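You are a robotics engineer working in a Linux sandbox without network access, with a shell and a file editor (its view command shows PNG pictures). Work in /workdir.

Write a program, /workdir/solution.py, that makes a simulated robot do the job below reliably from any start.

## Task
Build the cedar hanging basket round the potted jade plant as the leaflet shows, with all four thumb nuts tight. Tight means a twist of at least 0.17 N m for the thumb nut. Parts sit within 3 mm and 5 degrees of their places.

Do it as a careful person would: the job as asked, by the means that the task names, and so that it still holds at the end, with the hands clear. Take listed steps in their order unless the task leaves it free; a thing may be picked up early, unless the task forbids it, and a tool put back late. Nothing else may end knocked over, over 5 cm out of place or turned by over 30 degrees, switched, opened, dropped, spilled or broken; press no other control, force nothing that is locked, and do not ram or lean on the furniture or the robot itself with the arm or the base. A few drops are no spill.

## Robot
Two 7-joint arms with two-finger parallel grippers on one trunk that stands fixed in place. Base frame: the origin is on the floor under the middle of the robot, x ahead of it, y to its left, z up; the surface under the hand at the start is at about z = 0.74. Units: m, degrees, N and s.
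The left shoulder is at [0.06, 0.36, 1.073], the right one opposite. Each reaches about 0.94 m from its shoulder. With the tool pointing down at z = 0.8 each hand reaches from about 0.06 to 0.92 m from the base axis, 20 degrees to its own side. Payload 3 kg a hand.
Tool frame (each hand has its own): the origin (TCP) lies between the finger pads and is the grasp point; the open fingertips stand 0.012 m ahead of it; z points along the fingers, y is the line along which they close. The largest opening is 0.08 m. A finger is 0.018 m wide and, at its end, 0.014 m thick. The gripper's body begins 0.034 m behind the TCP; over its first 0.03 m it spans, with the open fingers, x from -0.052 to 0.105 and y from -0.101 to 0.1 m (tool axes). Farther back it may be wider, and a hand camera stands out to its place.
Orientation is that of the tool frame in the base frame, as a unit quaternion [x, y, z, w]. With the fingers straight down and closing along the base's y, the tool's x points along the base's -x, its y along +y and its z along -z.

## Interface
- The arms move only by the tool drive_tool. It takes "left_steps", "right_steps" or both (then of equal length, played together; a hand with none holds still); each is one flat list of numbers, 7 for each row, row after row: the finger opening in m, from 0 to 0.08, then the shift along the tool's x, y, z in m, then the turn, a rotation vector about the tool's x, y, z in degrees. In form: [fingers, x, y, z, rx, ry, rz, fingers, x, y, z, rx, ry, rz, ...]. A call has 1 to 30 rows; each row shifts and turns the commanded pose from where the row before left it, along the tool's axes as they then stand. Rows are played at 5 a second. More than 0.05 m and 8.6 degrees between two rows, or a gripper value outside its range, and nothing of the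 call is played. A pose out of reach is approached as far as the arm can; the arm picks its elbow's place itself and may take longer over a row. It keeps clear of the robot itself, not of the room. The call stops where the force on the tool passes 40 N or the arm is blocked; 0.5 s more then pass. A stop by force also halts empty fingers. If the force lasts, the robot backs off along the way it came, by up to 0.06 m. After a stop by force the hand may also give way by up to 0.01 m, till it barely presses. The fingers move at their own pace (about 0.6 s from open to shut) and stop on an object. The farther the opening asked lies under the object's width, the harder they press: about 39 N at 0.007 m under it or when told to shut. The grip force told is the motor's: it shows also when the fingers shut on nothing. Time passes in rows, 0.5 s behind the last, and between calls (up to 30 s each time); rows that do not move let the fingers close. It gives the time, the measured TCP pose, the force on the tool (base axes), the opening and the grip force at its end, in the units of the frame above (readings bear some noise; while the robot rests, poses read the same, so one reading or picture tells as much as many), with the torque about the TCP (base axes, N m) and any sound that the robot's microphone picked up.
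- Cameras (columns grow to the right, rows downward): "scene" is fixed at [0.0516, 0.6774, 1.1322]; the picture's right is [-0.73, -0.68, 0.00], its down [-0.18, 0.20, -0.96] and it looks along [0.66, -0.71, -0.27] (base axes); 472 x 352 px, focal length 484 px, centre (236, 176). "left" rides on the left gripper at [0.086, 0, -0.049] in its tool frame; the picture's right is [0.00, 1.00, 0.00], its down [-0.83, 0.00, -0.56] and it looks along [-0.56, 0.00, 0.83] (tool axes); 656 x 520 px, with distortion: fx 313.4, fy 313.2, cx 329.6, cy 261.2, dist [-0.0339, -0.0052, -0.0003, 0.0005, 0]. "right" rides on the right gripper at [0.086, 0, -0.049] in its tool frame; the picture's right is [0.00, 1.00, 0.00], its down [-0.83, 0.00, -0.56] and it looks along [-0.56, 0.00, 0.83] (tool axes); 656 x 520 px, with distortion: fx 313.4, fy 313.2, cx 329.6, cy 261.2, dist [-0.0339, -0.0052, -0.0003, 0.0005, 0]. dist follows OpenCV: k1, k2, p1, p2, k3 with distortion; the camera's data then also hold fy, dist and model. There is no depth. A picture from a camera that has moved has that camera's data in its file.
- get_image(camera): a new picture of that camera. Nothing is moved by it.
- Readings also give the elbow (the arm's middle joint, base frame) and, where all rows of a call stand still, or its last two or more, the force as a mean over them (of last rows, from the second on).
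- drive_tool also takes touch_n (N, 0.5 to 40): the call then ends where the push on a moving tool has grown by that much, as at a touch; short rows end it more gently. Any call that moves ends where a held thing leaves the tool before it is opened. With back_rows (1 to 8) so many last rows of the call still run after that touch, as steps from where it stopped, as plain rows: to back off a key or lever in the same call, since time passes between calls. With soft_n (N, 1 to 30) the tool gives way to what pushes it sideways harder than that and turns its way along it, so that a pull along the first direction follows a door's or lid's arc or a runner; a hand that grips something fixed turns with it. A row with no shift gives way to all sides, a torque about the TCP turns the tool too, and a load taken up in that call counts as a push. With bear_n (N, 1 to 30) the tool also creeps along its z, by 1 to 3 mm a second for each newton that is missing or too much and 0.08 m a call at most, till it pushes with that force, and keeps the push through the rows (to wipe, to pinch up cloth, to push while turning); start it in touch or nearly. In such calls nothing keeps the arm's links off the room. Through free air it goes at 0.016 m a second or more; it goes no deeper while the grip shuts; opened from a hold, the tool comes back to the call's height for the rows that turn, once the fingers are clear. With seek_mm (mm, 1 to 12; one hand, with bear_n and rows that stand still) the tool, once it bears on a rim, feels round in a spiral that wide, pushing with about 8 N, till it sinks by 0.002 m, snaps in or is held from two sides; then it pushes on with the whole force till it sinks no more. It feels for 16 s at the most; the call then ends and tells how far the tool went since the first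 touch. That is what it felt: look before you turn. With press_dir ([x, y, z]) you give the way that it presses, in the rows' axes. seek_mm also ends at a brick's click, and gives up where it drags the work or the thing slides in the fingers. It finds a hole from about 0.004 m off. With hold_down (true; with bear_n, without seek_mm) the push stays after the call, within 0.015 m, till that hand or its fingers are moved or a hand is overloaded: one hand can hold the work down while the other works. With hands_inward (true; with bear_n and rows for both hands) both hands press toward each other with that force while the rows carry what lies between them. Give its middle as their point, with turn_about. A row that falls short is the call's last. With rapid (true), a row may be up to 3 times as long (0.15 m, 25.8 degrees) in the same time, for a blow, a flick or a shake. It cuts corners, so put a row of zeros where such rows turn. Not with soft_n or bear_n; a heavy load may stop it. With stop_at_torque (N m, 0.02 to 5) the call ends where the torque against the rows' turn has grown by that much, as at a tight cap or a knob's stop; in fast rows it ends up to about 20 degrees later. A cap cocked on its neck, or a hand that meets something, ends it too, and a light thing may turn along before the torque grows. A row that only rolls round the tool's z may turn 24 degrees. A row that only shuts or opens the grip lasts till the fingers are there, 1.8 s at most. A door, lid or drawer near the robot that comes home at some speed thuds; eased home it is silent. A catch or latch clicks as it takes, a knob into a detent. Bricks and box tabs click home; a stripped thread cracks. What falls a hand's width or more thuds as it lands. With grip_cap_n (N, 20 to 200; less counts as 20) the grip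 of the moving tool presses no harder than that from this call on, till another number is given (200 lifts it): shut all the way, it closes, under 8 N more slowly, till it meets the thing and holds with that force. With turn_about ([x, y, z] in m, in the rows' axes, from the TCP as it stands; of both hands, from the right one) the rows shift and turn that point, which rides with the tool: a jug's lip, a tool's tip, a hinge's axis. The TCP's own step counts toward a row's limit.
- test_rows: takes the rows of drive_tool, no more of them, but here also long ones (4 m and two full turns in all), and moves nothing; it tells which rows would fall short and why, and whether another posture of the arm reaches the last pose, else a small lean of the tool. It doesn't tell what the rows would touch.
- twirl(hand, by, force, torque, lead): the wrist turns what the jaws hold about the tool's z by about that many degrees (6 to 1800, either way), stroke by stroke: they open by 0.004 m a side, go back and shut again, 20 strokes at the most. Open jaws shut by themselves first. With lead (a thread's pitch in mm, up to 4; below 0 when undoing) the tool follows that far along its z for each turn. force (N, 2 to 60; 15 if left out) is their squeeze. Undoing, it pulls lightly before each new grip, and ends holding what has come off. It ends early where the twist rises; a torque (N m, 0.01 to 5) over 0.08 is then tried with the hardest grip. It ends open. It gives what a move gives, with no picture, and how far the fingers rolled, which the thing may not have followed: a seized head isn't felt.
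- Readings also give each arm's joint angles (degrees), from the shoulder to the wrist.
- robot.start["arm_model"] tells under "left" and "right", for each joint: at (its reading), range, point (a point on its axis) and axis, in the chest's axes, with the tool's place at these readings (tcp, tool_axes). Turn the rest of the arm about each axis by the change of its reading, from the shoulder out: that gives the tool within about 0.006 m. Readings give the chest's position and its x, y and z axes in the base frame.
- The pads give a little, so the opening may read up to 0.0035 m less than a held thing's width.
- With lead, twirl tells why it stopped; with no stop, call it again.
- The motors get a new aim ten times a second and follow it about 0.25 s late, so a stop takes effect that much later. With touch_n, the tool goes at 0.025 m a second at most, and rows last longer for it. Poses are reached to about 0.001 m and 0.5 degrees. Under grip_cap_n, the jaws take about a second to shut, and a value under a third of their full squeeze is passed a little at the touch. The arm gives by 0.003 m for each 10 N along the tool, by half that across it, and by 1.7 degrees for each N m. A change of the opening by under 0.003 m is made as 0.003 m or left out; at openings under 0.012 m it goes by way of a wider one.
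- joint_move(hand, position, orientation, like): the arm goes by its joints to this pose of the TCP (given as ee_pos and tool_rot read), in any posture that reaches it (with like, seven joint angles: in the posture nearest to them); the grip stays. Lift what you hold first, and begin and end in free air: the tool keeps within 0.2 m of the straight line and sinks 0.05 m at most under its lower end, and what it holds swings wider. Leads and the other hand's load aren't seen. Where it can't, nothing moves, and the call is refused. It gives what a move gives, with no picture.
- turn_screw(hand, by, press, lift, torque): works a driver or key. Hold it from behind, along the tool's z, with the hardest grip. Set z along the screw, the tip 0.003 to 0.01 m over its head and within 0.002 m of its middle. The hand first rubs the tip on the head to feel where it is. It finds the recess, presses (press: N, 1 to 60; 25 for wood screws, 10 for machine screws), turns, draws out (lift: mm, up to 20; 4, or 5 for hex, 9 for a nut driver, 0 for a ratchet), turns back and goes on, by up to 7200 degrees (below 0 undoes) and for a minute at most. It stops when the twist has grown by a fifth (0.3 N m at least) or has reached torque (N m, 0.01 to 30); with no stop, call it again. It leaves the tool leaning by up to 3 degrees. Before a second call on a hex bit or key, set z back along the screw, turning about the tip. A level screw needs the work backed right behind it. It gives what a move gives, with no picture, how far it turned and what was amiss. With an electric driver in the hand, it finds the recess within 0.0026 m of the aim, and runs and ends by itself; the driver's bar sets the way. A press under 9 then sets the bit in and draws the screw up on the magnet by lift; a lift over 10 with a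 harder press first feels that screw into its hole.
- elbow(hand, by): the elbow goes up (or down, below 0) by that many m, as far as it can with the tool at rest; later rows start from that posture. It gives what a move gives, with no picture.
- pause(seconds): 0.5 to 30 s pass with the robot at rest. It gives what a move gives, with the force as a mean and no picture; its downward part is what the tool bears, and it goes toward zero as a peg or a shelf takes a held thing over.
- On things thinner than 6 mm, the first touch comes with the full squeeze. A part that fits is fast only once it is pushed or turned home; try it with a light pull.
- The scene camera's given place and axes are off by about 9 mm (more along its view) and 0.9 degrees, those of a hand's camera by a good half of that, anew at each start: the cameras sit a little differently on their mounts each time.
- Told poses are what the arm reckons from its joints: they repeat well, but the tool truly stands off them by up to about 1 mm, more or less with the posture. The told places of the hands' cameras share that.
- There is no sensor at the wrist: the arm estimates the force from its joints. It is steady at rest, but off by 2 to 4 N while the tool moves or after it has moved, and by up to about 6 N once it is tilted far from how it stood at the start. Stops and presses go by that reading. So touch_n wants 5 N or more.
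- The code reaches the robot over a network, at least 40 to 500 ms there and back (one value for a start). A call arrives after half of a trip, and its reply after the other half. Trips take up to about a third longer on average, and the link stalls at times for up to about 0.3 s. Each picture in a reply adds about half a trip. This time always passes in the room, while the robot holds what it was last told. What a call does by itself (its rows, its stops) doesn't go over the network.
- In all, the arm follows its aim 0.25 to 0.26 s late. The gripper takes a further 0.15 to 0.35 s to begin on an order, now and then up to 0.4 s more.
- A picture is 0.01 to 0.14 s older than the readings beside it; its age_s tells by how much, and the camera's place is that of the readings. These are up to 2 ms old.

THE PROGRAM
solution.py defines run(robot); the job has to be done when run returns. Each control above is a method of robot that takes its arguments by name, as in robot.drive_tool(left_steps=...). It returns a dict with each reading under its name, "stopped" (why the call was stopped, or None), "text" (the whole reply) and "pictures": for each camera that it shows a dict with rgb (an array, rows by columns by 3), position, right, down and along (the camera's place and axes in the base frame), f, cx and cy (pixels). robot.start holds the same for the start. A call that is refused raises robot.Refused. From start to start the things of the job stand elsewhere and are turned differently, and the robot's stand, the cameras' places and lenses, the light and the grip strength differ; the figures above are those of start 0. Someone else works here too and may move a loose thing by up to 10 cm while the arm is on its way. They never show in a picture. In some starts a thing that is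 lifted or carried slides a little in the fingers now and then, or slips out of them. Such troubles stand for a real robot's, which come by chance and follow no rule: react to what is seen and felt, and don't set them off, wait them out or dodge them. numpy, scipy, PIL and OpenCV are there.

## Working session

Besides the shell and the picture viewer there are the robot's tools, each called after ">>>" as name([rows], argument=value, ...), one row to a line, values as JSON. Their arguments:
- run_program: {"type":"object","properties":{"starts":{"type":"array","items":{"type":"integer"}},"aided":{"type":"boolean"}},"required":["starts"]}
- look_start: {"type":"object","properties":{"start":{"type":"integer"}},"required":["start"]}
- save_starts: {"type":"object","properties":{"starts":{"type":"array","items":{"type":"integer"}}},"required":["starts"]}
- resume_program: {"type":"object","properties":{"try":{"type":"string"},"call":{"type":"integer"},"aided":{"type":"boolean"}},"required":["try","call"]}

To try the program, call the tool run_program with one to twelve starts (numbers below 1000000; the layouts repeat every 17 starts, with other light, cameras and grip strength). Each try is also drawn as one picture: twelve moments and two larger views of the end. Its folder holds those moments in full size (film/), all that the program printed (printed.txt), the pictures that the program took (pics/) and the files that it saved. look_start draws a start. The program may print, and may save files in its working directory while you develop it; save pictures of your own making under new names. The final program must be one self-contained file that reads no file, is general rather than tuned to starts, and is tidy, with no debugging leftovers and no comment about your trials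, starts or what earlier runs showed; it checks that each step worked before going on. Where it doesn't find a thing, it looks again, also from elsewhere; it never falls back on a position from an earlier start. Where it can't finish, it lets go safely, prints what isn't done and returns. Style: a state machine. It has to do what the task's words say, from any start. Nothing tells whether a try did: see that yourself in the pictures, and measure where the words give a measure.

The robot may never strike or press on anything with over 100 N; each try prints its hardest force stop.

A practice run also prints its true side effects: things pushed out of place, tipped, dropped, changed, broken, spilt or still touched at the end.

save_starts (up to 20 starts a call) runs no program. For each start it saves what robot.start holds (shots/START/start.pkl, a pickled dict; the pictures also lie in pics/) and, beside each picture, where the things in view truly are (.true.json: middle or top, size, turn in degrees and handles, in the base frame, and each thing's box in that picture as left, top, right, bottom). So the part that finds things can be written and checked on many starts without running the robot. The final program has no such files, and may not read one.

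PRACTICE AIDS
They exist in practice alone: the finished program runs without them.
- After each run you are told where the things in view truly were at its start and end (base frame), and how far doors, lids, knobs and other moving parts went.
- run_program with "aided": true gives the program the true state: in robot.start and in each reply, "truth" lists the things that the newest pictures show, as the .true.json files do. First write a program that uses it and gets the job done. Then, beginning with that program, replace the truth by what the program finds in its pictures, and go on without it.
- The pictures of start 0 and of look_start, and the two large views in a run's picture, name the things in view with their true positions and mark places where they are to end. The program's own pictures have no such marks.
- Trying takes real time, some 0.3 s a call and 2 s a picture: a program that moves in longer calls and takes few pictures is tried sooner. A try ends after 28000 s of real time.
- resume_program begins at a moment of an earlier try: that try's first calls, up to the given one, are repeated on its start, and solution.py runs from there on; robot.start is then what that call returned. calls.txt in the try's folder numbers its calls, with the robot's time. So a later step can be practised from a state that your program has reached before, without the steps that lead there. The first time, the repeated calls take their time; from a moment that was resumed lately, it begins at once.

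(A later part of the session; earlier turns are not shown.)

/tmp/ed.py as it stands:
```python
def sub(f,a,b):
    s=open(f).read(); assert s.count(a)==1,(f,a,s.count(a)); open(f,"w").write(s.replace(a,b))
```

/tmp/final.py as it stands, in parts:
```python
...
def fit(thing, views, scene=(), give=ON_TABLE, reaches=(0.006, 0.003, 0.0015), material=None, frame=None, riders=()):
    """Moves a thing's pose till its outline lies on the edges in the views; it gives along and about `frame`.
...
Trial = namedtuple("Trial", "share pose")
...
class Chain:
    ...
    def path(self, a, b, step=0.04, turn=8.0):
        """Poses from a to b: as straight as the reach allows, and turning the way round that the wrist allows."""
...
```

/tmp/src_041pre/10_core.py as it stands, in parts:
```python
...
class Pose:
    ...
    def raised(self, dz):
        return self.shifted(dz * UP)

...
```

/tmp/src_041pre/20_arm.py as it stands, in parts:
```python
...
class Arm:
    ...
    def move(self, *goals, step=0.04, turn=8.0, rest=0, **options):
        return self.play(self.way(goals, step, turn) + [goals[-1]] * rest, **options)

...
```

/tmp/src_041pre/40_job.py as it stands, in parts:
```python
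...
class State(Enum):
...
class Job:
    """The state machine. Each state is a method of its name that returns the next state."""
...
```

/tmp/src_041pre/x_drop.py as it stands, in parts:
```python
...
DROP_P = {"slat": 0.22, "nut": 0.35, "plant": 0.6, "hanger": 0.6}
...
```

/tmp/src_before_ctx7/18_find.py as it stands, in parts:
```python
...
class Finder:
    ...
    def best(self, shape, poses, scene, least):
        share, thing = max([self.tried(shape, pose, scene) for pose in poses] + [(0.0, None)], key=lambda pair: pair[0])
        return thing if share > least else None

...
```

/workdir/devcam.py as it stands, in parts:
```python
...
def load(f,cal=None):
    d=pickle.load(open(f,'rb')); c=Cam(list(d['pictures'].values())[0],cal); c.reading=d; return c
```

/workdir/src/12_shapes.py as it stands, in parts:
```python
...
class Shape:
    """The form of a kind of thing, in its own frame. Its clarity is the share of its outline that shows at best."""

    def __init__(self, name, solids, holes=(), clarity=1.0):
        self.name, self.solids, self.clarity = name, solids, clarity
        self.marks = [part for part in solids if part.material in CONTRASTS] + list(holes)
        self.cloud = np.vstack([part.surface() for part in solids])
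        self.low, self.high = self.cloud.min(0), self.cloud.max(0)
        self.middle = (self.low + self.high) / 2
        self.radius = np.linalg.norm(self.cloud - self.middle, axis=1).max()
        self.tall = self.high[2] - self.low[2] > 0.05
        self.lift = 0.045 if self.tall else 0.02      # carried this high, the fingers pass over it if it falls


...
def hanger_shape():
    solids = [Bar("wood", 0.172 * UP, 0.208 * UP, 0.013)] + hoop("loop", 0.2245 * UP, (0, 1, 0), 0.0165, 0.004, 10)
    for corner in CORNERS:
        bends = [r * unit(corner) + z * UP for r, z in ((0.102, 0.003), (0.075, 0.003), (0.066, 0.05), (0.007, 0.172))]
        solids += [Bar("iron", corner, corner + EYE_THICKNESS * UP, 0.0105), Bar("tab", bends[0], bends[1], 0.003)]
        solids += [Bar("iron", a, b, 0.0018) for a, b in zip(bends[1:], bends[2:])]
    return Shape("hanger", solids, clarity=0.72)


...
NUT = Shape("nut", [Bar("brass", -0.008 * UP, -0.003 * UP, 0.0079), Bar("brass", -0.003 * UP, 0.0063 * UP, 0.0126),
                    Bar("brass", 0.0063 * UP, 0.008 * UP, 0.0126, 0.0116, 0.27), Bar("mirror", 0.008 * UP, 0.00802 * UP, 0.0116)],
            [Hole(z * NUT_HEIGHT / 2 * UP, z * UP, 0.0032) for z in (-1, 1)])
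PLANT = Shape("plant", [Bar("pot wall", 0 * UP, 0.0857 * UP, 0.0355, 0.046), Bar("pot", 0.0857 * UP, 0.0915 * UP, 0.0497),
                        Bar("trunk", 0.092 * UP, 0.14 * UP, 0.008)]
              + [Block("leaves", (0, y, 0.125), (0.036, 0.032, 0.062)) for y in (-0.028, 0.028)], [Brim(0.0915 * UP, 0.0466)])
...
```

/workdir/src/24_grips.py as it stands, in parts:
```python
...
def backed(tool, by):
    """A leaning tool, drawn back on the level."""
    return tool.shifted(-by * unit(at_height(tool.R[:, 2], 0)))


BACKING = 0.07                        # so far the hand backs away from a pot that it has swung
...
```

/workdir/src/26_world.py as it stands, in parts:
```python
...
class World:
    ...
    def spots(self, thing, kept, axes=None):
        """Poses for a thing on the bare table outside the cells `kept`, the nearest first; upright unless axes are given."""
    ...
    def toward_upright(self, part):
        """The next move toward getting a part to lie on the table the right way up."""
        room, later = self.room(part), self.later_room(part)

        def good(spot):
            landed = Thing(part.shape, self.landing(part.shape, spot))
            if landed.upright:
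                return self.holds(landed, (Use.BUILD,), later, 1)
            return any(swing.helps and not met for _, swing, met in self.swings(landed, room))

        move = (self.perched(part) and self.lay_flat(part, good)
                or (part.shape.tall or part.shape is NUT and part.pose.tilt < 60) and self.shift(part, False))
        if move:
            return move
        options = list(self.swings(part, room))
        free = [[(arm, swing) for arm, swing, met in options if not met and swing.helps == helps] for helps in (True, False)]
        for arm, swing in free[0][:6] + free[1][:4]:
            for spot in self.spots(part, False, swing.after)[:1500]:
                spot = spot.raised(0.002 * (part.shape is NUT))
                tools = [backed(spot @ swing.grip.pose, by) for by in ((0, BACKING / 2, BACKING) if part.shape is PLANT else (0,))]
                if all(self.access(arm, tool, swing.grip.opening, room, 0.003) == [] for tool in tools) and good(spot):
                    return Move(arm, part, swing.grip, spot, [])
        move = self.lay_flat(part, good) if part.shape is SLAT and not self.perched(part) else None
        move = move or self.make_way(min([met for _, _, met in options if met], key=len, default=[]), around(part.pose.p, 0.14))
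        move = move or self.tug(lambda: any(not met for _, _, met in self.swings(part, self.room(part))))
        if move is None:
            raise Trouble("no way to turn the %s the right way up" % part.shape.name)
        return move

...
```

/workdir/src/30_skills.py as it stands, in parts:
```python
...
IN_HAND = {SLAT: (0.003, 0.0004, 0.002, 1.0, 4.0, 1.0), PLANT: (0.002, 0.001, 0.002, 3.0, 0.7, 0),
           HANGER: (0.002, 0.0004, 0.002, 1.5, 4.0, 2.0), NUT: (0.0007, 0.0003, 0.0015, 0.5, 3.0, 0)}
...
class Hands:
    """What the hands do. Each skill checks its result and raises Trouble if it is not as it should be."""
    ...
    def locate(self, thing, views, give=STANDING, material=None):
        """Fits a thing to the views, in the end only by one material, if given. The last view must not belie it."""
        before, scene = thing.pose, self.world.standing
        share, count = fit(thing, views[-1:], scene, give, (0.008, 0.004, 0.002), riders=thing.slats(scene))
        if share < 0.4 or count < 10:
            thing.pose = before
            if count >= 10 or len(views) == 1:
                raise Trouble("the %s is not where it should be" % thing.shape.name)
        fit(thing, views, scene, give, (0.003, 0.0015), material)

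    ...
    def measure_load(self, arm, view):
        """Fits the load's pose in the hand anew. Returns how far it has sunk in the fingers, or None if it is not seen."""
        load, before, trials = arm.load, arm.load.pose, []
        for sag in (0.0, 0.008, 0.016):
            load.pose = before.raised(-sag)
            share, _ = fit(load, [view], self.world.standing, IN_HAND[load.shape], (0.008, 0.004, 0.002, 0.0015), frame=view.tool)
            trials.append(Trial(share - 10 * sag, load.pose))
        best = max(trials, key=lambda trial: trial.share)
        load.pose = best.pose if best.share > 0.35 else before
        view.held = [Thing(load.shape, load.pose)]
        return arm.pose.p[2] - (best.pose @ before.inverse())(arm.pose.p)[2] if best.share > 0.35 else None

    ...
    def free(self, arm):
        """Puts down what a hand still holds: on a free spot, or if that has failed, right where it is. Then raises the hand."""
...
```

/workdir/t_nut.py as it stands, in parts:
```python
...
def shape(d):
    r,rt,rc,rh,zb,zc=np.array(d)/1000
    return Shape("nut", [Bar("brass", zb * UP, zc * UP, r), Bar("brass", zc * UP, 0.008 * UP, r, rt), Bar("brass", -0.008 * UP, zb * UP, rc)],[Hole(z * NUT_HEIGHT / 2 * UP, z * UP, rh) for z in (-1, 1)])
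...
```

```bash
cd /workdir; cat runs/037*/log.txt runs/040*/log.txt | grep " fit " | awk '{ if ($4=="held") k=$3" held"; else k=$3" view"; for(i=4;i<=NF;i++) if ($i ~ /^[0-9]\.[0-9][0-9]\/[0-9]+$/) {split($i,a,"/"); print k, a[2], a[1]; break} }' | python3 -c "
import sys,collections,numpy as np
d=collections.defaultdict(list)
for l in sys.stdin:
    a=l.split(); d[a[0],a[1]].append(int(a[2]))
for k,v in d.items(): print(k,len(v),np.percentile(v,[0,1,5,25,50,100]))
"; sed -n 1,222p src/20_arm.py
```

```text
('nut', 'view') 840 [ 47.  54.  58.  77.  80. 224.]
('nut', 'held') 810 [ 1.   10.09 19.   24.   35.   74.  ]
('floor', 'view') 1198 [ 12.    37.97  70.85 194.   249.   554.  ]
('slat', 'view') 1719 [  0.   0.  22.  47.  64. 151.]
('slat', 'held') 1551 [ 8. 21. 27. 32. 37. 93.]
('plant', 'view') 209 [ 44.  44.  45.  55.  56. 149.]
('plant', 'held') 273 [45. 45. 46. 46. 47. 52.]
('hanger', 'view') 133 [ 174.    205.32  280.    307.    337.   1017.  ]
('hanger', 'held') 156 [149.   151.1  168.5  316.25 330.   338.  ]


# ---------------------------------------------------------------- arms

class Trouble(Exception):
    """A step did not work; the state machine looks again and retries."""


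class Surprise(Trouble):
    """A part lies otherwise than was thought; it has been measured, and the step is planned anew."""


Posture = namedtuple("Posture", "spare elbow bend roll wrist")
ELBOW_BACK = 0.05                     # the elbows stay out of the space behind the robot, which no camera shows


class Chain:
    """Reach and wrist range of one arm, from the model that the robot tells; the other hand rests at `neighbour`."""

    def __init__(self, model, chest, neighbour):
        self.neighbour = neighbour
        points = chest(np.array(model["point"], float))
        axes = unit(np.array(model["axis"], float)) @ chest.R.T
        tool = chest @ Pose(model["tcp"], np.array(model["tool_axes"], float).T)
        self.joints, self.tool = list(zip(points, axes, model["at"])), tool
        self.shoulder = points[1]
        self.upper = np.linalg.norm(points[3] - points[1])
        self.fore = np.linalg.norm(points[5] - points[3])
        self.kink = np.arccos(abs(axes[4] @ unit(points[5] - points[3])))
        wrist = tool.inverse()(points[5])
        self.length, self.crank = -wrist[2], np.linalg.norm(wrist[:2])
        self.sense = np.sign(axes[6] @ tool.R[:, 2])
        self.zero = model["at"][6] + self.sense * bearing(wrist)
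        self.bend_range, self.roll_range = np.array(model["range"][5:], float)

    def forward(self, angles):
        """The tool's pose at these angles of the joints, and how it changes with each of them."""
        frame, lines = Pose(np.zeros(3)), []
        for (point, axis, zero), angle in zip(self.joints, angles):
            lines.append((frame(point), frame.R @ axis))
            turn = rotation(np.radians(angle - zero) * axis)
            frame = frame @ Pose(point - turn @ point, turn)
        tool = frame @ self.tool
        return tool, np.array([np.r_[cross(axis, tool.p - point), axis] for point, axis in lines]).T

    def follow(self, angles, pose):
        """The angles for a pose that differ least from the given ones: that is how the robot picks them."""
        for _ in range(2):
            tool, rates = self.forward(angles)
            angles = angles + np.degrees(np.linalg.pinv(rates) @ tool.twist_to(pose))
        return angles

    def unwound(self, angles):
        """Angles for the same pose of the tool, with the upper arm's roll a step nearer to zero."""
        idle = np.linalg.svd(self.forward(angles)[1])[2][-1]
        return angles - idle * np.clip(angles[2] / idle[2], -25, 25)

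    def reach_to(self, wrist):
        """With the elbow up: the distance to the wrist, how far ahead the elbow is, and the forearm's direction."""
        x, y, z = wrist - self.shoulder
        out, span = math.hypot(x, y), math.hypot(x, y, z)
        dip = math.acos(min((span ** 2 + self.fore ** 2 - self.upper ** 2) / (2 * span * self.fore), 1))
        slope = math.atan2(z, out) - dip - self.kink
        forearm = np.array([x, y, out * math.tan(slope)]) * math.cos(slope) / out
        return span, out - self.fore * math.cos(slope + self.kink), forearm

    def posture(self, pose):
        """Spare reach, how far ahead the elbow is, the last two joints' angles, and the wrist's frame."""
        z = pose.R[:, 2]
        flange = pose.p - self.length * z
        ahead = unit(cross(z, cross(UP, flange - self.shoulder)))
        aside, forearm = cross(z, ahead), self.reach_to(flange - self.crank * ahead)[2]
        bend = math.degrees(math.asin(forearm @ ahead))
        # A sideways lean swings the wrist round.
        outward = unit(max(forearm @ ahead + 0.15, 0.2) * ahead + (forearm @ aside) * aside)
        wrist = flange - self.crank * outward
        span, elbow, forearm = self.reach_to(wrist)
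        hinge = cross(z, outward) * np.sign(self.shoulder[1])
        back = unit(forearm @ hinge * hinge - forearm)
        middle = self.roll_range.mean()
        return Posture(spare=min(self.upper + self.fore - span, span - 0.2), elbow=elbow, bend=bend,
                       roll=middle + wrap(self.zero - self.sense * bearing(-outward @ pose.R) - middle),
                       wrist=Pose(wrist, np.stack([back, cross(hinge, back), hinge], 1)))

    def reaches(self, pose, spare=0.012, play=12.0):
        """Whether the arm takes a pose with ease. A wrist bent back throws the elbow out, so only a far reach may have it."""
        posture = self.posture(pose)
        least_bend = self.bend_range[0] + play if posture.elbow > 0.22 and pose.tilt < 152 else 0.0
        return (min(posture.spare, posture.elbow + ELBOW_BACK) >= spare and posture.bend >= least_bend
                and self.roll_range[0] + play <= posture.roll <= self.roll_range[1] - play
                and all(np.hypot(*(p - self.neighbour)[:2]) > 0.26 + spare for p in (pose.p, posture.wrist.p)))

    def within(self, pose, spare=0.008):
        """The pose itself, or drawn toward the shoulder if it lies too far out."""
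        inward = at_height(self.shoulder - pose.p, 0)
        for _ in range(4 * (inward @ inward > 0.25)):
            lack = spare - self.posture(pose).spare
            if lack <= 0:
                break
            pose = pose.shifted((lack + 0.001) * unit(inward))
        return pose

    def straightened(self, pose):
        """The corners by which a pose is come to and left: one with the fingers straight down if the wrist is bent back."""
        return [self.within(Pose(pose.p, tool_axes(pose.yaw + 180)), 0.015)] if self.posture(pose).bend < 0 else []

    def path(self, a, b, step=0.04, turn=8.0):
        """Poses from a to b: as straight as the reach allows, and turning the way round that the wrist allows."""
        swing = b.R @ a.R.T
        yaw = np.degrees(np.arctan2(swing[1, 0] - swing[0, 1], swing[0, 0] + swing[1, 1]))
        wanted = (wrap(bearing(b.p - self.shoulder) - bearing(a.p - self.shoulder))
                  - self.sense * (self.posture(b).roll - self.posture(a).roll))
        if a.gap(b)[1] > 20:
            yaw = wanted + wrap(yaw - wanted)
        lean = rotvec(spin("z", -yaw) @ swing)
        angle = np.hypot(yaw, np.degrees(np.linalg.norm(lean)))
        n = int(max(1, np.ceil(np.linalg.norm(b.p - a.p) / step), np.ceil(angle / turn)))
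        way = [Pose(a.p + (b.p - a.p) * t, spin("z", yaw * t) @ rotation(lean * t) @ a.R) for t in np.arange(1, n) / n]
        poses = [a]
        for pose in [self.within(pose) for pose in way] + [b]:
            last, parts = poses[-1], int(np.linalg.norm(pose.p - poses[-1].p) / (step + 0.005)) + 1
            poses += [last.nudged(last.twist_to(pose) * (i + 1) / parts) for i in range(parts)]
        return poses[1:]


class Arm:
    """One arm: its readings, its commanded pose, its gripper and its camera."""

    def __init__(self, robot, name):
        self.robot, self.name = robot, name
        self.side = 1.0 if name == "left" else -1.0
        start = robot.start
        chest = Pose(start["chest position"], np.array(start["chest axes"], float).T)
        self.parking = Pose([0.54, 0.5 * self.side, 1.14], DOWN)
        self.chain = Chain(start["arm_model"][name], chest, self.parking.p * (1, -1, 1))
        self.read(start)
        self.aim = self.pose
        self.opening = min(self.width, OPEN)
        self.lens = Lens(start["pictures"][name], self.pose)
        self.load = None

    def read(self, reply):
        own = self.name + "_"
        self.pose = Pose(reply[own + "ee_pos"], Rotation.from_quat(reply[own + "tool_rot"]).as_matrix())
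        self.torque = np.array(reply[own + "torque"], float)
        self.width = reply[own + "grip_width"]
        self.angles = np.array(reply[own + "joint angles"], float)
        self.stopped = reply["stopped"]

    def play(self, script, **options):
        """Plays a row for each pose or new opening of the fingers. Returns False if the robot stopped on the way."""
        for first in range(0, len(script), 30):
            rows, last = [], self.aim
            for entry in script[first:first + 30]:
                pose, self.opening = (entry, self.opening) if isinstance(entry, Pose) else (last, entry)
                step = last.inverse() @ pose
                shift, turn = np.round(step.p, 4), np.round(np.degrees(rotvec(step.R)), 2)
                rows += [self.opening, *shift, *turn]
                last = last @ Pose(shift, rotation(np.radians(turn)))
            self.read(self.robot.drive_tool(**{self.name + "_steps": [float(v) for v in rows]}, **options))
            self.aim = self.pose if self.stopped else last
            if self.stopped:
                return False
        return True

    def way(self, goals, step=0.04, turn=8.0):
        """Poses straight from goal to goal, with a still one at each corner."""
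        poses = []
        for last, goal in zip((self.aim,) + goals, goals):
            if last.gap(goal)[0] > 1e-4 or last.gap(goal)[1] > 0.02:
                poses += poses[-1:] + self.chain.path(last, goal, step, turn)
        return poses

    def move(self, *goals, step=0.04, turn=8.0, rest=0, **options):
        return self.play(self.way(goals, step, turn) + [goals[-1]] * rest, **options)

    def go(self, *goals, **options):
        """Moves through free air and comes to rest."""
        self.move(*goals, rest=3, **options)
        self.arrive(goals[-1])

    def arrive(self, goal):
        if self.stopped:
            raise Trouble("the %s hand was stopped: %s" % (self.name, self.stopped))
        self.aim = self.pose
        if self.pose.gap(goal)[0] > 0.012:
            raise Trouble("the %s hand fell short" % self.name)

    def unwind(self):
        """The upper arm winds up as the hand moves about, which swings the elbow out.
        This turns it back, unless the forearm winds up instead."""
        for _ in range(4):
            like = self.chain.unwound(self.angles)
            if abs(self.angles[2]) < 10 or abs(like[4]) > max(60, abs(self.angles[4])):
                break
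            try:
                self.read(self.robot.joint_move(hand=self.name, position=self.pose.p.tolist(), like=like.tolist(),
                                                orientation=Rotation.from_matrix(self.pose.R).as_quat().tolist()))
            except self.robot.Refused:
                break
            self.aim = self.pose

    def cruise(self, *goals):
        """Goes a long way, with stops to unwind wherever they are needed."""
        way = self.way(goals)
        while way:
            self.unwind()
            angles, count = self.angles, 0
            while count < len(way) and abs(angles[2] - self.angles[2]) < 15:
                angles, count = self.chain.follow(angles, way[count]), count + 1
            self.play(way[:count] + [way[count - 1]] * 3)
            self.arrive(way[count - 1])
            way = way[count:]

    def jaws(self, opening):
        self.play([opening] * 2)

    def look(self):
        picture = self.robot.get_image(camera=self.name)["pictures"][self.name]
        view = View(picture, self.pose, self.width, self.lens)
        self.pose = view.tool
        return view
```

```bash
cd /workdir; cp -r src /tmp/src_046pre; python3 - <<'E'
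import sys; sys.path.insert(0,'/tmp')
from ed import sub
sub('src/12_shapes.py','''    """The form of a kind of thing, in its own frame. Its clarity is the share of its outline that shows at best."""

    def __init__(self, name, solids, holes=(), clarity=1.0):
        self.name, self.solids, self.clarity = name, solids, clarity
''','''    """The form of a kind of thing, in its own frame.

    Its clarity is the share of its outline that shows at best; fewer points of it in view than `fewest` tell nothing.
    """

    def __init__(self, name, solids, holes=(), clarity=1.0, fewest=10):
        self.name, self.solids, self.clarity, self.fewest = name, solids, clarity, fewest
''')
sub('src/12_shapes.py','Shape("hanger", solids, clarity=0.72)','Shape("hanger", solids, clarity=0.72, fewest=100)')
sub('src/30_skills.py','''        if share < 0.4 or count < 10:
            thing.pose = before
            if count >= 10 or len(views) == 1:
''','''        if share < 0.4 or count < thing.shape.fewest:
            thing.pose = before
            if count >= thing.shape.fewest or len(views) == 1 and share < 0.4:
''')
sub('src/30_skills.py','''            share, _ = fit(load, [view], self.world.standing, IN_HAND[load.shape], (0.008, 0.004, 0.002, 0.0015), frame=view.tool)
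            trials.append(Trial(share - 10 * sag, load.pose))
''','''            share, count = fit(load, [view], self.world.standing, IN_HAND[load.shape], reaches, frame=view.tool)
            hidden = load.shape.tall and not sag and count < load.shape.fewest      # then only the fingers can tell
            trials.append(Trial(1.0, before) if hidden else Trial(share - 10 * sag, load.pose))
''')
sub('src/30_skills.py','''        load, before, trials = arm.load, arm.load.pose, []
''','''        load, before, trials, reaches = arm.load, arm.load.pose, [], (0.008, 0.004, 0.002, 0.0015)
''')
E
grep -n "len(views) == 1 and" src/30_skills.py; cat src/[0-9]*.py > /tmp/final.py; awk 'length>130{print FILENAME": "FNR": "length}' src/[0-9]*.py; python3 /tmp/unused.py
```

```text
46:            if count >= thing.shape.fewest or len(views) == 1 and share < 0.4:
src/26_world.py: 378: 131
def survey
def check
def recover
131 0 1 56
```

```bash
cd /workdir; python3 - <<'E'
import sys; sys.path.insert(0,'/tmp')
from ed import sub
sub('src/26_world.py','''        for arm, swing in free[0][:6] + free[1][:4]:
            for spot in self.spots(part, False, swing.after)[:1500]:
                spot = spot.raised(0.002 * (part.shape is NUT))
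                tools = [backed(spot @ swing.grip.pose, by) for by in ((0, BACKING / 2, BACKING) if part.shape is PLANT else (0,))]
''','''        backings = (0, BACKING / 2, BACKING) if part.shape is PLANT else (0,)
        for arm, swing in free[0][:6] + free[1][:4]:
            for spot in self.spots(part, False, swing.after)[:1500]:
                spot = spot.raised(0.002 * (part.shape is NUT))
                tools = [backed(spot @ swing.grip.pose, by) for by in backings]
''')
E
cat src/x_opt.py; cat > src/x_drop2.py <<'E'

DROP_P.update({"slat": 0.0, "nut": 0.0, "plant": 0.7, "hanger": 0.7})
Job.nuts = lambda self: State.STOP
E
cat res.sh; ./lg.sh 040_start3000 | cut -c1-170 | tail -12;  ./lg.sh 040_start3002 | cut -c1-170 | tail -12; for r in 3001 3004; do ./lg.sh 040_start$r | cut -c1-170 | tail -8; done; nproc
```

```text
MOST_TROUBLES = 10
#!/bin/bash
# res.sh RUN CALL [extra files]: build for resuming
f=$(ls /workdir/runs/$1*/s$(printf %04d $2).pkl); echo "RESUME = \"$f\"" > /tmp/x_res.py; shift; shift; ./mk.sh /tmp/x_res.py "$@"; echo $f
 1557.9 BUILD_IN left BUILD plant [0.4202 0.2105 0.74 ] yaw -99 -> [ 0.5495 -0.0597 0.7522] yaw -95 open 0.040
 1596.5 -> line_up [-0.07 -0.38 0. ]
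 1615.3 BUILD_IN right BUILD hanger [ 0.8076 -0.5058 0.74 ] yaw 103 -> [ 0.5495 -0.0597 0.8318] yaw 85 open 0.030
 1649.3 . 840 r [ 0.549 -0.0607 1.1683] yaw 85.5 tilt 0.2 F [-1.7 -1.3 -0.4] Tz -0.02 w 0.0 g30 q [ 27 2 5 102 0 76 -54] el -0.00 STOP FORCED drop 
 1649.3 TROUBLE the right hand was stopped: FORCED drop | hanger:2472 build:2462 build_in:2207 <genexpr>:2207 enter:2180 line_up:2157 travel:2005 follow_route:1993 cruise
 1649.3 STATE recover call 840
 1655.0 STATE survey call 844
 1757.0 TROUBLE not found: hanger | survey:2431
 1757.0 STATE recover call 898
 1757.0 STATE survey call 898
 1875.6 TROUBLE not found: hanger | survey:2431
 1897.0 END cpu 109
 1265.3 PERFORM left BUILD plant [ 0.5702 -0.1256 0.7536] yaw -4 -> [0.48 0.15 0.7395] yaw -4 open 0.040
 1311.7 . 678 l [0.4812 0.1483 0.8773] yaw -94.5 tilt 0.3 F [ 0.1 -1. 6.2] Tz 0.11 w 0.0162 g36 q [ 21 7 6 143 -1 30 -67] el 0.00 STOP FORCED drop 
 1316.0 BUILD_IN left BUILD plant [0.4813 0.1545 0.7395] yaw -4 -> [ 0.5686 -0.1235 0.752 ] yaw -0 open 0.040
 1334.5 . 690 l [ 0.5672 -0.1243 0.9902] yaw -90.2 tilt 0.6 F [ 1. -1. -0.7] Tz 0.06 w 0.0 g25 q [ 34 32 12 86 -7 64 -43] el 0.02 STOP FORCED drop 
 1334.5 TROUBLE the left hand was stopped: FORCED drop | plant:2469 build:2462 build_in:2207 <genexpr>:2207 enter:2180 line_up:2157 travel:2005 follow_route:1993 cruise:1
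 1334.5 STATE recover call 690
 1340.3 STATE survey call 694
 1430.8 TROUBLE not found: plant | survey:2431
 1430.8 STATE recover call 745
 1430.8 STATE survey call 745
 1536.9 TROUBLE not found: plant | survey:2431
 1550.7 END cpu 98
 773.7 TROUBLE the right hand was stopped: FORCED drop | plant:2469 build:2462 build_in:2207 <genexpr>:2207 enter:2180 line_up:2157 travel:2005 follow_route:1993 cruise:1
 773.7 STATE recover call 452
 778.4 STATE survey call 456
 859.4 TROUBLE not found: plant | survey:2431
 859.4 STATE recover call 507
 859.4 STATE survey call 507
 954.5 TROUBLE not found: plant | survey:2431
 967.8 END cpu 57
 1054.6 TROUBLE the right hand was stopped: FORCED drop | plant:2469 build:2462 build_in:2207 <genexpr>:2207 enter:2180 line_up:2157 travel:2005 follow_route:1993 cruise:
 1054.6 STATE recover call 567
 1060.0 STATE survey call 571
 1153.3 TROUBLE not found: plant | survey:2431
 1153.3 STATE recover call 626
 1153.3 STATE survey call 626
 1251.4 TROUBLE not found: plant | survey:2431
 1270.8 END cpu 68
2
```

```bash
cd /workdir; cat > src/x_drop2.py <<'E'

DROP_P.update({"slat": 0.0, "nut": 0.0, "plant": 0.0, "hanger": 0.0})
_build_in = Hands.build_in
_ONCE = set()
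def _build_in2(self, move):
    name = move.thing.shape.name
    if move.thing.shape.tall and name not in _ONCE: DROP_P[name] = 1.0; _ONCE.add(name)
    try: return _build_in(self, move)
    finally: DROP_P[name] = 0.0
Hands.build_in = _build_in2
Job.nuts = lambda self: State.STOP
E
timeout 500 python3 t_plan.py 014 2>&1 | tail -20 | cut -c1-200; ./mk.sh src/x_drop.py src/x_drop2.py
```

```text
{'slat': [4, 68, 0, 0, 42], 'nut': [54, 36, 0, 0, 0], 'plant': [2, 4, 0, 0, 0], 'hanger': [6, 76, 0, 0, 0]}
start35 18 moves, plan 4s: r:Bs(0.46,-0.04)>(0.39,-0.00) r:Bn(0.54,-0.24)>(0.42,-0.27) l:Bn(0.54,-0.12)>(0.39,-0.15) l:Bn(0.56,-0.06)>(0.48,0.03) [-95] r:Sf(0.72,-0.16)>(0.55,-0.14) r:*s(0.39,-0.00)>(
start36 17 moves, plan 3s: r:Bn(0.60,-0.06)>(0.54,0.09) [-90] r:Sf(0.75,-0.13)>(0.57,-0.14) l:*s(0.40,0.01)>(0.49,-0.14) r:*s(0.62,0.14)>(0.65,-0.14) l:*s(0.68,0.10)>(0.57,-0.06) l:*s(0.73,0.14)>(0.57
start37 17 moves, plan 4s: l:Bn(0.52,-0.21)>(0.39,-0.21) l:Bn(0.52,-0.09)>(0.42,-0.06) [85] r:Sf(0.71,-0.13)>(0.57,-0.12) l:*s(0.69,0.12)>(0.49,-0.11) r:*s(0.48,0.13)>(0.65,-0.13) l:*s(0.63,0.18)>(0.5
start38 17 moves, plan 4s: l:Bn(0.50,-0.07)>(0.48,0.03) l:Bn(0.55,-0.03)>(0.69,0.03) l:Bn(0.58,-0.20)>(0.42,-0.21) [-85] r:Sf(0.72,-0.16)>(0.57,-0.12) r:*s(0.39,0.07)>(0.49,-0.13) r:*s(0.51,0.12)>(0.6
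start39 19 moves, plan 7s: r:Bs(0.42,0.01)>(0.45,0.15){3s} r:Bn(0.45,-0.11)>(0.39,-0.21) r:Cn(0.54,-0.15)>(0.42,-0.27) l:Bs(0.57,0.11)>(0.60,0.21) r:Cn(0.57,-0.21)>(0.39,0.18) [90] r:Sf(0.71,-0.13)>(0
start40 15 moves, plan 3s: r:Bs(0.55,-0.15)>(0.60,-0.42) [-90] r:Sf(0.73,-0.13)>(0.55,-0.12) l:*s(0.59,0.13)>(0.47,-0.12) r:*s(0.44,0.13)>(0.63,-0.12) r:*s(0.60,-0.42)>(0.55,-0.20) l:*s(0.71,0.22)>(0.
start41 18 moves, plan 4s: l:Bn(0.55,0.00)>(0.48,0.06) l:Bn(0.56,-0.20)>(0.39,-0.24) l:Bn(0.58,-0.15)>(0.39,-0.15) [-100] r:Sf(0.73,-0.10)>(0.55,-0.12) l:*s(0.57,0.13)>(0.47,-0.11) r:*s(0.62,0.12)>(0.
start42 20 moves, plan 6s: r:Bs(0.52,-0.00)>(0.51,0.18) r:Bn(0.62,-0.20)>(0.69,-0.33) l:Bn(0.63,-0.09)>(0.39,-0.09) r:Cn(0.66,-0.27)>(0.75,-0.33) [-95] r:Sf(0.79,-0.18)>(0.55,-0.06) tidy r:Bs(0.77,-0.
start49 22 moves, plan 7s: r:Bs(0.48,-0.03)>(0.39,0.15) r:Bp(0.52,-0.24)>(0.48,-0.36) l:Bs(0.62,0.10)>(0.51,0.24) r:Bn(0.63,-0.25)>(0.60,-0.33) l:Bn(0.64,-0.13)>(0.39,-0.12) l:Bs(0.71,0.09)>(0.69,0.21
```

>>> run_program(starts=[3008,3009,3010,3011,3012,3013], aided=true)

```text
start 3008: the program ran to its end; ended at 974 s after 495 calls; force stops 0; side effects: none; picture: runs/046_start3008/film.png
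truly, at the start (base frame, m): basket floor middle [0.756, -0.065, 0.793], turned -87.0 degrees; cedar slat middle [0.472, 0.237, 0.75], turned 38.0 degrees; cedar slat middle [0.621, 0.198, 0.75], turned -85.0 degrees; cedar slat middle [0.681, 0.212, 0.75], turned -96.0 degrees; cedar slat middle [0.731, 0.185, 0.75], turned -88.0 degrees; cedar slat middle [0.77, 0.294, 0.75], turned 92.0 degrees; cedar slat middle [0.844, 0.19, 0.75], turned -82.0 degrees; potted jade plant middle [0.46, -0.141, 0.818], turned -51.0 degrees; basket hanger middle [0.782, -0.343, 0.862], turned -176.0 degrees; thumb nut middle [0.596, -0.03, 0.748], turned 135.0 degrees; thumb nut middle [0.617, 0.027, 0.748], turned -106.0 degrees; thumb nut middle [0.524, -0.025, 0.748], turned -17.0 degrees; thumb nut middle [0.544, -0.251, 0.748], turned -113.0 degrees; young elephant ear middle [0.59, 0.511, 0.872], turned 0.0 degrees; young money tree middle [0.705, 0.51, 0.856], turned 0.0 degrees
truly, at the end (base frame, m): basket floor middle [0.55, -0.06, 0.793], turned -95.0 degrees; cedar slat middle [0.556, 0.02, 0.802], turned -5.0 degrees; cedar slat middle [0.47, -0.054, 0.782], turned -95.0 degrees; cedar slat middle [0.63, -0.067, 0.782], turned -95.0 degrees; cedar slat middle [0.544, -0.14, 0.802], turned 175.0 degrees; cedar slat middle [0.63, -0.067, 0.822], turned 85.0 degrees; cedar slat middle [0.47, -0.054, 0.822], turned -95.0 degrees; potted jade plant middle [0.55, -0.06, 0.83], turned -94.0 degrees; basket hanger middle [0.549, -0.061, 0.953], turned -95.0 degrees; thumb nut middle [0.511, 0.121, 0.748], turned 136.0 degrees; thumb nut middle [0.54, 0.18, 0.748], turned -106.0 degrees; thumb nut middle [0.57, 0.091, 0.748], turned -17.0 degrees; thumb nut middle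 [0.544, -0.251, 0.748], turned -113.0 degrees; young elephant ear middle [0.59, 0.511, 0.872], turned 0.0 degrees; young money tree middle [0.705, 0.51, 0.856], turned 0.0 degrees; nursery pack middle [0.705, 0.52, 0.777], turned -90.0 degrees
Trouble (set the plant in the ring): the right hand was stopped: FORCED drop
Trouble (put the hanger on the rods): the right hand was stopped: FORCED drop
Not done: 4 x nut not built in
Not done: 4 x nut not tight

start 3009: the program ran to its end; ended at 930 s after 537 calls; force stops 0; side effects: none; picture: runs/046_start3009/film.png
truly, at the start (base frame, m): basket floor middle [0.718, -0.114, 0.793], turned 3.0 degrees; cedar slat middle [0.529, 0.09, 0.75], turned -86.0 degrees; cedar slat middle [0.611, 0.162, 0.75], turned -102.0 degrees; cedar slat middle [0.678, 0.122, 0.75], turned -91.0 degrees; cedar slat middle [0.718, 0.131, 0.75], turned -89.0 degrees; cedar slat middle [0.767, 0.15, 0.75], turned -83.0 degrees; cedar slat middle [0.818, 0.152, 0.75], turned -89.0 degrees; potted jade plant middle [0.654, -0.299, 0.818], turned -93.0 degrees; basket hanger middle [0.881, -0.422, 0.862], turned -178.0 degrees; thumb nut middle [0.456, 0.113, 0.748], turned 46.0 degrees; thumb nut middle [0.582, -0.051, 0.748], turned -173.0 degrees; thumb nut middle [0.525, -0.182, 0.748], turned 112.0 degrees; thumb nut middle [0.536, -0.289, 0.748], turned 25.0 degrees; young elephant ear middle [0.59, 0.461, 0.872], turned 0.0 degrees; young money tree middle [0.705, 0.46, 0.856], turned 0.0 degrees; nursery pack middle [0.705, 0.47, 0.777], turned -90.0 degrees
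truly, at the end (base frame, m): basket floor middle [0.53, -0.1, 0.793], turned 5.0 degrees; cedar slat middle [0.538, -0.18, 0.782], turned -175.0 degrees; cedar slat middle [0.523, -0.021, 0.782], turned -175.0 degrees; cedar slat middle [0.451, -0.107, 0.802], turned -85.0 degrees; cedar slat middle [0.523, -0.02, 0.822], turned -175.0 degrees; cedar slat middle [0.61, -0.092, 0.802], turned -85.0 degrees; cedar slat middle [0.538, -0.179, 0.822], turned 5.0 degrees; potted jade plant middle [0.53, -0.1, 0.83], turned -176.0 degrees; basket hanger middle [0.529, -0.101, 0.953], turned -175.0 degrees; thumb nut middle [0.456, 0.113, 0.748], turned 46.0 degrees; thumb nut middle [0.419, 0.06, 0.748], turned -173.0 degrees; thumb nut middle [0.481, -0.271, 0.748], turned 112.0 degrees; thumb nut middle [0.536, -0.289, 0.748], turned 25.0 degrees; moss pole middle [0.645, 0.588, 0.857], turned -90.0 degrees; watering stake middle [0.585, 0.588, 0.808], turned -90.0 degrees; young elephant ear middle [0.59, 0.461, 0.872], turned 0.0 degrees
Trouble (set the plant in the ring): the right hand was stopped: FORCED drop
Trouble (turn fallen parts the right way up): the plant is not where it should be
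Trouble (put the hanger on the rods): the right hand was stopped: FORCED drop
Not done: 4 x nut not built in
Not done: 4 x nut not tight

start 3010: the program ran to its end; ended at 1194 s after 630 calls; force stops 0; side effects: none; picture: runs/046_start3010/film.png
truly, at the start (base frame, m): basket floor middle [0.721, -0.157, 0.793], turned -85.0 degrees; cedar slat middle [0.463, 0.208, 0.75], turned 103.0 degrees; cedar slat middle [0.653, 0.098, 0.75], turned 95.0 degrees; cedar slat middle [0.457, -0.036, 0.75], turned 95.0 degrees; cedar slat middle [0.712, 0.136, 0.75], turned -86.0 degrees; cedar slat middle [0.759, 0.108, 0.75], turned 91.0 degrees; cedar slat middle [0.83, 0.168, 0.75], turned -89.0 degrees; potted jade plant middle [0.572, -0.443, 0.818], turned -15.0 degrees; basket hanger middle [0.852, -0.456, 0.862], turned -38.0 degrees; thumb nut middle [0.536, -0.237, 0.748], turned 29.0 degrees; thumb nut middle [0.559, 0.052, 0.748], turned -101.0 degrees; thumb nut middle [0.54, -0.117, 0.748], turned 115.0 degrees; thumb nut middle [0.561, -0.064, 0.748], turned 5.0 degrees; young elephant ear middle [0.59, 0.461, 0.872], turned 0.0 degrees
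truly, at the end (base frame, m): basket floor middle [0.549, -0.14, 0.793], turned -95.0 degrees; cedar slat middle [0.556, -0.06, 0.802], turned 176.0 degrees; cedar slat middle [0.629, -0.146, 0.782], turned 85.0 degrees; cedar slat middle [0.469, -0.133, 0.782], turned 86.0 degrees; cedar slat middle [0.543, -0.22, 0.802], turned 176.0 degrees; cedar slat middle [0.47, -0.134, 0.822], turned 85.0 degrees; cedar slat middle [0.629, -0.147, 0.822], turned -95.0 degrees; potted jade plant middle [0.549, -0.14, 0.83], turned -90.0 degrees; basket hanger middle [0.523, -0.423, 0.79], turned 72.0 degrees; thumb nut middle [0.48, -0.311, 0.748], turned 30.0 degrees; thumb nut middle [0.559, 0.052, 0.748], turned -101.0 degrees; thumb nut middle [0.39, -0.15, 0.748], turned 115.0 degrees; thumb nut middle [0.48, 0.03, 0.748], turned 5.0 degrees; moss pole middle [0.645, 0.588, 0.857], turned -90.0 degrees; watering stake middle [0.585, 0.588, 0.808], turned -90.0 degrees; young elephant ear middle [0.59, 0.461, 0.872], turned 0.0 degrees
Trouble (stack the slats): the right hand was stopped: stopped in row 7 (right hand): the held thing left the tool; the commanded pose is now the measured one
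Trouble (set the plant in the ring): the right hand was stopped: FORCED drop
Trouble (set the plant in the ring): no clear way for the left hand
Trouble (put the hanger on the rods): the right hand was stopped: FORCED drop
Trouble (find the parts): not found: hanger
Trouble (find the parts): not found: hanger
Not done: 1 x hanger not built in
Not done: 4 x nut not built in
Not done: 4 x nut not tight

start 3011: the program ran to its end; ended at 1384 s after 694 calls; force stops 0; side effects: none; picture: runs/046_start3011/film.png
truly, at the start (base frame, m): basket floor middle [0.75, -0.13, 0.793], turned -90.0 degrees; cedar slat middle [0.402, 0.013, 0.75], turned 8.0 degrees; cedar slat middle [0.617, 0.137, 0.75], turned -86.0 degrees; cedar slat middle [0.682, 0.102, 0.75], turned -95.0 degrees; cedar slat middle [0.731, 0.135, 0.75], turned -88.0 degrees; cedar slat middle [0.784, 0.122, 0.75], turned -97.0 degrees; cedar slat middle [0.839, 0.143, 0.75], turned -92.0 degrees; potted jade plant middle [0.606, -0.461, 0.818], turned -125.0 degrees; basket hanger middle [0.894, -0.456, 0.862], turned 18.0 degrees; thumb nut middle [0.597, -0.062, 0.748], turned -79.0 degrees; thumb nut middle [0.74, -0.343, 0.748], turned -21.0 degrees; thumb nut middle [0.622, 0.002, 0.748], turned -3.0 degrees; thumb nut middle [0.77, -0.281, 0.748], turned 43.0 degrees; young elephant ear middle [0.59, 0.461, 0.872], turned 0.0 degrees; young money tree middle [0.705, 0.46, 0.856], turned 0.0 degrees; nursery pack middle [0.705, 0.47, 0.777], turned -90.0 degrees
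truly, at the end (base frame, m): basket floor middle [0.568, -0.138, 0.793], turned -89.0 degrees; cedar slat middle [0.488, -0.139, 0.782], turned 91.0 degrees; cedar slat middle [0.648, -0.137, 0.782], turned -89.0 degrees; cedar slat middle [0.567, -0.059, 0.802], turned -179.0 degrees; cedar slat middle [0.57, -0.218, 0.802], turned -179.0 degrees; cedar slat middle [0.488, -0.139, 0.822], turned -90.0 degrees; cedar slat middle [0.648, -0.137, 0.822], turned -90.0 degrees; potted jade plant middle [0.568, -0.138, 0.83], turned -89.0 degrees; basket hanger middle [0.567, -0.139, 0.953], turned 91.0 degrees; thumb nut middle [0.603, 0.056, 0.748], turned -76.0 degrees; thumb nut middle [0.74, -0.343, 0.748], turned -21.0 degrees; thumb nut middle [0.622, 0.002, 0.748], turned -3.0 degrees; thumb nut middle [0.77, -0.281, 0.748], turned 43.0 degrees; moss pole middle [0.645, 0.588, 0.857], turned -90.0 degrees; watering stake middle [0.585, 0.588, 0.808], turned -90.0 degrees; young elephant ear middle [0.59, 0.461, 0.872], turned 0.0 degrees
Trouble (bring the basket's floor within reach): the right hand was stopped: stopped in row 14 (right hand): the held thing left the tool; the commanded pose is now the measured one
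Trouble (set the plant in the ring): the right hand was stopped: FORCED drop
Trouble (bring the basket's floor within reach): the plant has slid in the hand
Trouble (set the plant in the ring): no clear way for the left hand
Trouble (put the hanger on the rods): the right hand was stopped: FORCED drop
Not done: 4 x nut not built in
Not done: 4 x nut not tight

start 3012: the program ran to its end; ended at 869 s after 461 calls; force stops 0; side effects: none; picture: runs/046_start3012/film.png
truly, at the start (base frame, m): basket floor middle [0.706, -0.125, 0.793], turned -96.0 degrees; cedar slat middle [0.478, 0.127, 0.75], turned 157.0 degrees; cedar slat middle [0.629, 0.177, 0.75], turned -94.0 degrees; cedar slat middle [0.688, 0.117, 0.75], turned -90.0 degrees; cedar slat middle [0.751, 0.132, 0.75], turned -91.0 degrees; cedar slat middle [0.793, 0.105, 0.75], turned 89.0 degrees; cedar slat middle [0.835, 0.127, 0.75], turned -90.0 degrees; potted jade plant middle [0.485, -0.338, 0.818], turned -8.0 degrees; basket hanger middle [0.775, -0.48, 0.862], turned -180.0 degrees; thumb nut middle [0.524, -0.087, 0.748], turned 22.0 degrees; thumb nut middle [0.791, -0.271, 0.748], turned -96.0 degrees; thumb nut middle [0.829, -0.349, 0.748], turned 143.0 degrees; thumb nut middle [0.521, -0.206, 0.748], turned 18.0 degrees; young elephant ear middle [0.59, 0.461, 0.872], turned 0.0 degrees; young money tree middle [0.705, 0.46, 0.856], turned 0.0 degrees; nursery pack middle [0.705, 0.47, 0.777], turned -90.0 degrees
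truly, at the end (base frame, m): basket floor middle [0.57, -0.122, 0.793], turned -95.0 degrees; cedar slat middle [0.65, -0.129, 0.782], turned 85.0 degrees; cedar slat middle [0.577, -0.042, 0.802], turned -4.0 degrees; cedar slat middle [0.491, -0.115, 0.782], turned -95.0 degrees; cedar slat middle [0.564, -0.202, 0.802], turned -5.0 degrees; cedar slat middle [0.491, -0.115, 0.822], turned 85.0 degrees; cedar slat middle [0.65, -0.128, 0.822], turned -95.0 degrees; potted jade plant middle [0.571, -0.121, 0.83], turned -95.0 degrees; basket hanger middle [0.571, -0.123, 0.953], turned -95.0 degrees; thumb nut middle [0.419, -0.061, 0.748], turned 22.0 degrees; thumb nut middle [0.791, -0.271, 0.748], turned -96.0 degrees; thumb nut middle [0.829, -0.349, 0.748], turned 143.0 degrees; thumb nut middle [0.389, -0.211, 0.748], turned 18.0 degrees; moss pole middle [0.645, 0.588, 0.857], turned -90.0 degrees; watering stake middle [0.585, 0.588, 0.808], turned -90.0 degrees; young elephant ear middle [0.59, 0.461, 0.872], turned 0.0 degrees
Trouble (set the plant in the ring): the right hand was stopped: FORCED drop
Trouble (put the hanger on the rods): the right hand was stopped: FORCED drop
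Not done: 4 x nut not built in
Not done: 4 x nut not tight

start 3013: the program ran to its end; ended at 916 s after 523 calls; force stops 0; side effects: none; picture: runs/046_start3013/film.png
truly, at the start (base frame, m): basket floor middle [0.721, -0.159, 0.793], turned -89.0 degrees; cedar slat middle [0.391, 0.066, 0.75], turned -92.0 degrees; cedar slat middle [0.511, 0.12, 0.75], turned 110.0 degrees; cedar slat middle [0.609, 0.091, 0.75], turned 89.0 degrees; cedar slat middle [0.715, 0.173, 0.75], turned -85.0 degrees; cedar slat middle [0.78, 0.155, 0.75], turned -82.0 degrees; cedar slat middle [0.835, 0.127, 0.75], turned -89.0 degrees; potted jade plant middle [0.596, -0.378, 0.818], turned 115.0 degrees; basket hanger middle [0.891, -0.41, 0.862], turned 166.0 degrees; thumb nut middle [0.583, -0.279, 0.748], turned 96.0 degrees; thumb nut middle [0.583, -0.196, 0.748], turned -65.0 degrees; thumb nut middle [0.495, -0.067, 0.748], turned 133.0 degrees; thumb nut middle [0.551, -0.031, 0.748], turned -62.0 degrees; young elephant ear middle [0.59, 0.461, 0.872], turned 0.0 degrees; young money tree middle [0.705, 0.46, 0.856], turned 0.0 degrees; nursery pack middle [0.705, 0.47, 0.777], turned -90.0 degrees
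truly, at the end (base frame, m): basket floor middle [0.569, -0.12, 0.793], turned -85.0 degrees; cedar slat middle [0.49, -0.126, 0.782], turned -85.0 degrees; cedar slat middle [0.649, -0.113, 0.782], turned 95.0 degrees; cedar slat middle [0.563, -0.041, 0.802], turned 5.0 degrees; cedar slat middle [0.575, -0.2, 0.802], turned -176.0 degrees; cedar slat middle [0.489, -0.126, 0.822], turned -85.0 degrees; cedar slat middle [0.649, -0.113, 0.822], turned -85.0 degrees; potted jade plant middle [0.569, -0.119, 0.83], turned 95.0 degrees; basket hanger middle [0.606, -0.381, 0.79], turned -68.0 degrees; thumb nut middle [0.583, -0.279, 0.748], turned 96.0 degrees; thumb nut middle [0.42, -0.21, 0.748], turned -65.0 degrees; thumb nut middle [0.48, 0.03, 0.748], turned 133.0 degrees; thumb nut middle [0.69, 0.03, 0.748], turned -63.0 degrees; moss pole middle [0.645, 0.588, 0.857], turned -90.0 degrees; watering stake middle [0.585, 0.588, 0.808], turned -90.0 degrees; young elephant ear middle [0.59, 0.461, 0.872], turned 0.0 degrees
Trouble (set the plant in the ring): the right hand was stopped: FORCED drop
Trouble (put the hanger on the rods): the right hand was stopped: FORCED drop
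Trouble (find the parts): not found: hanger
Trouble (find the parts): not found: hanger
Not done: 1 x hanger not built in
Not done: 4 x nut not built in
Not done: 4 x nut not tight
```

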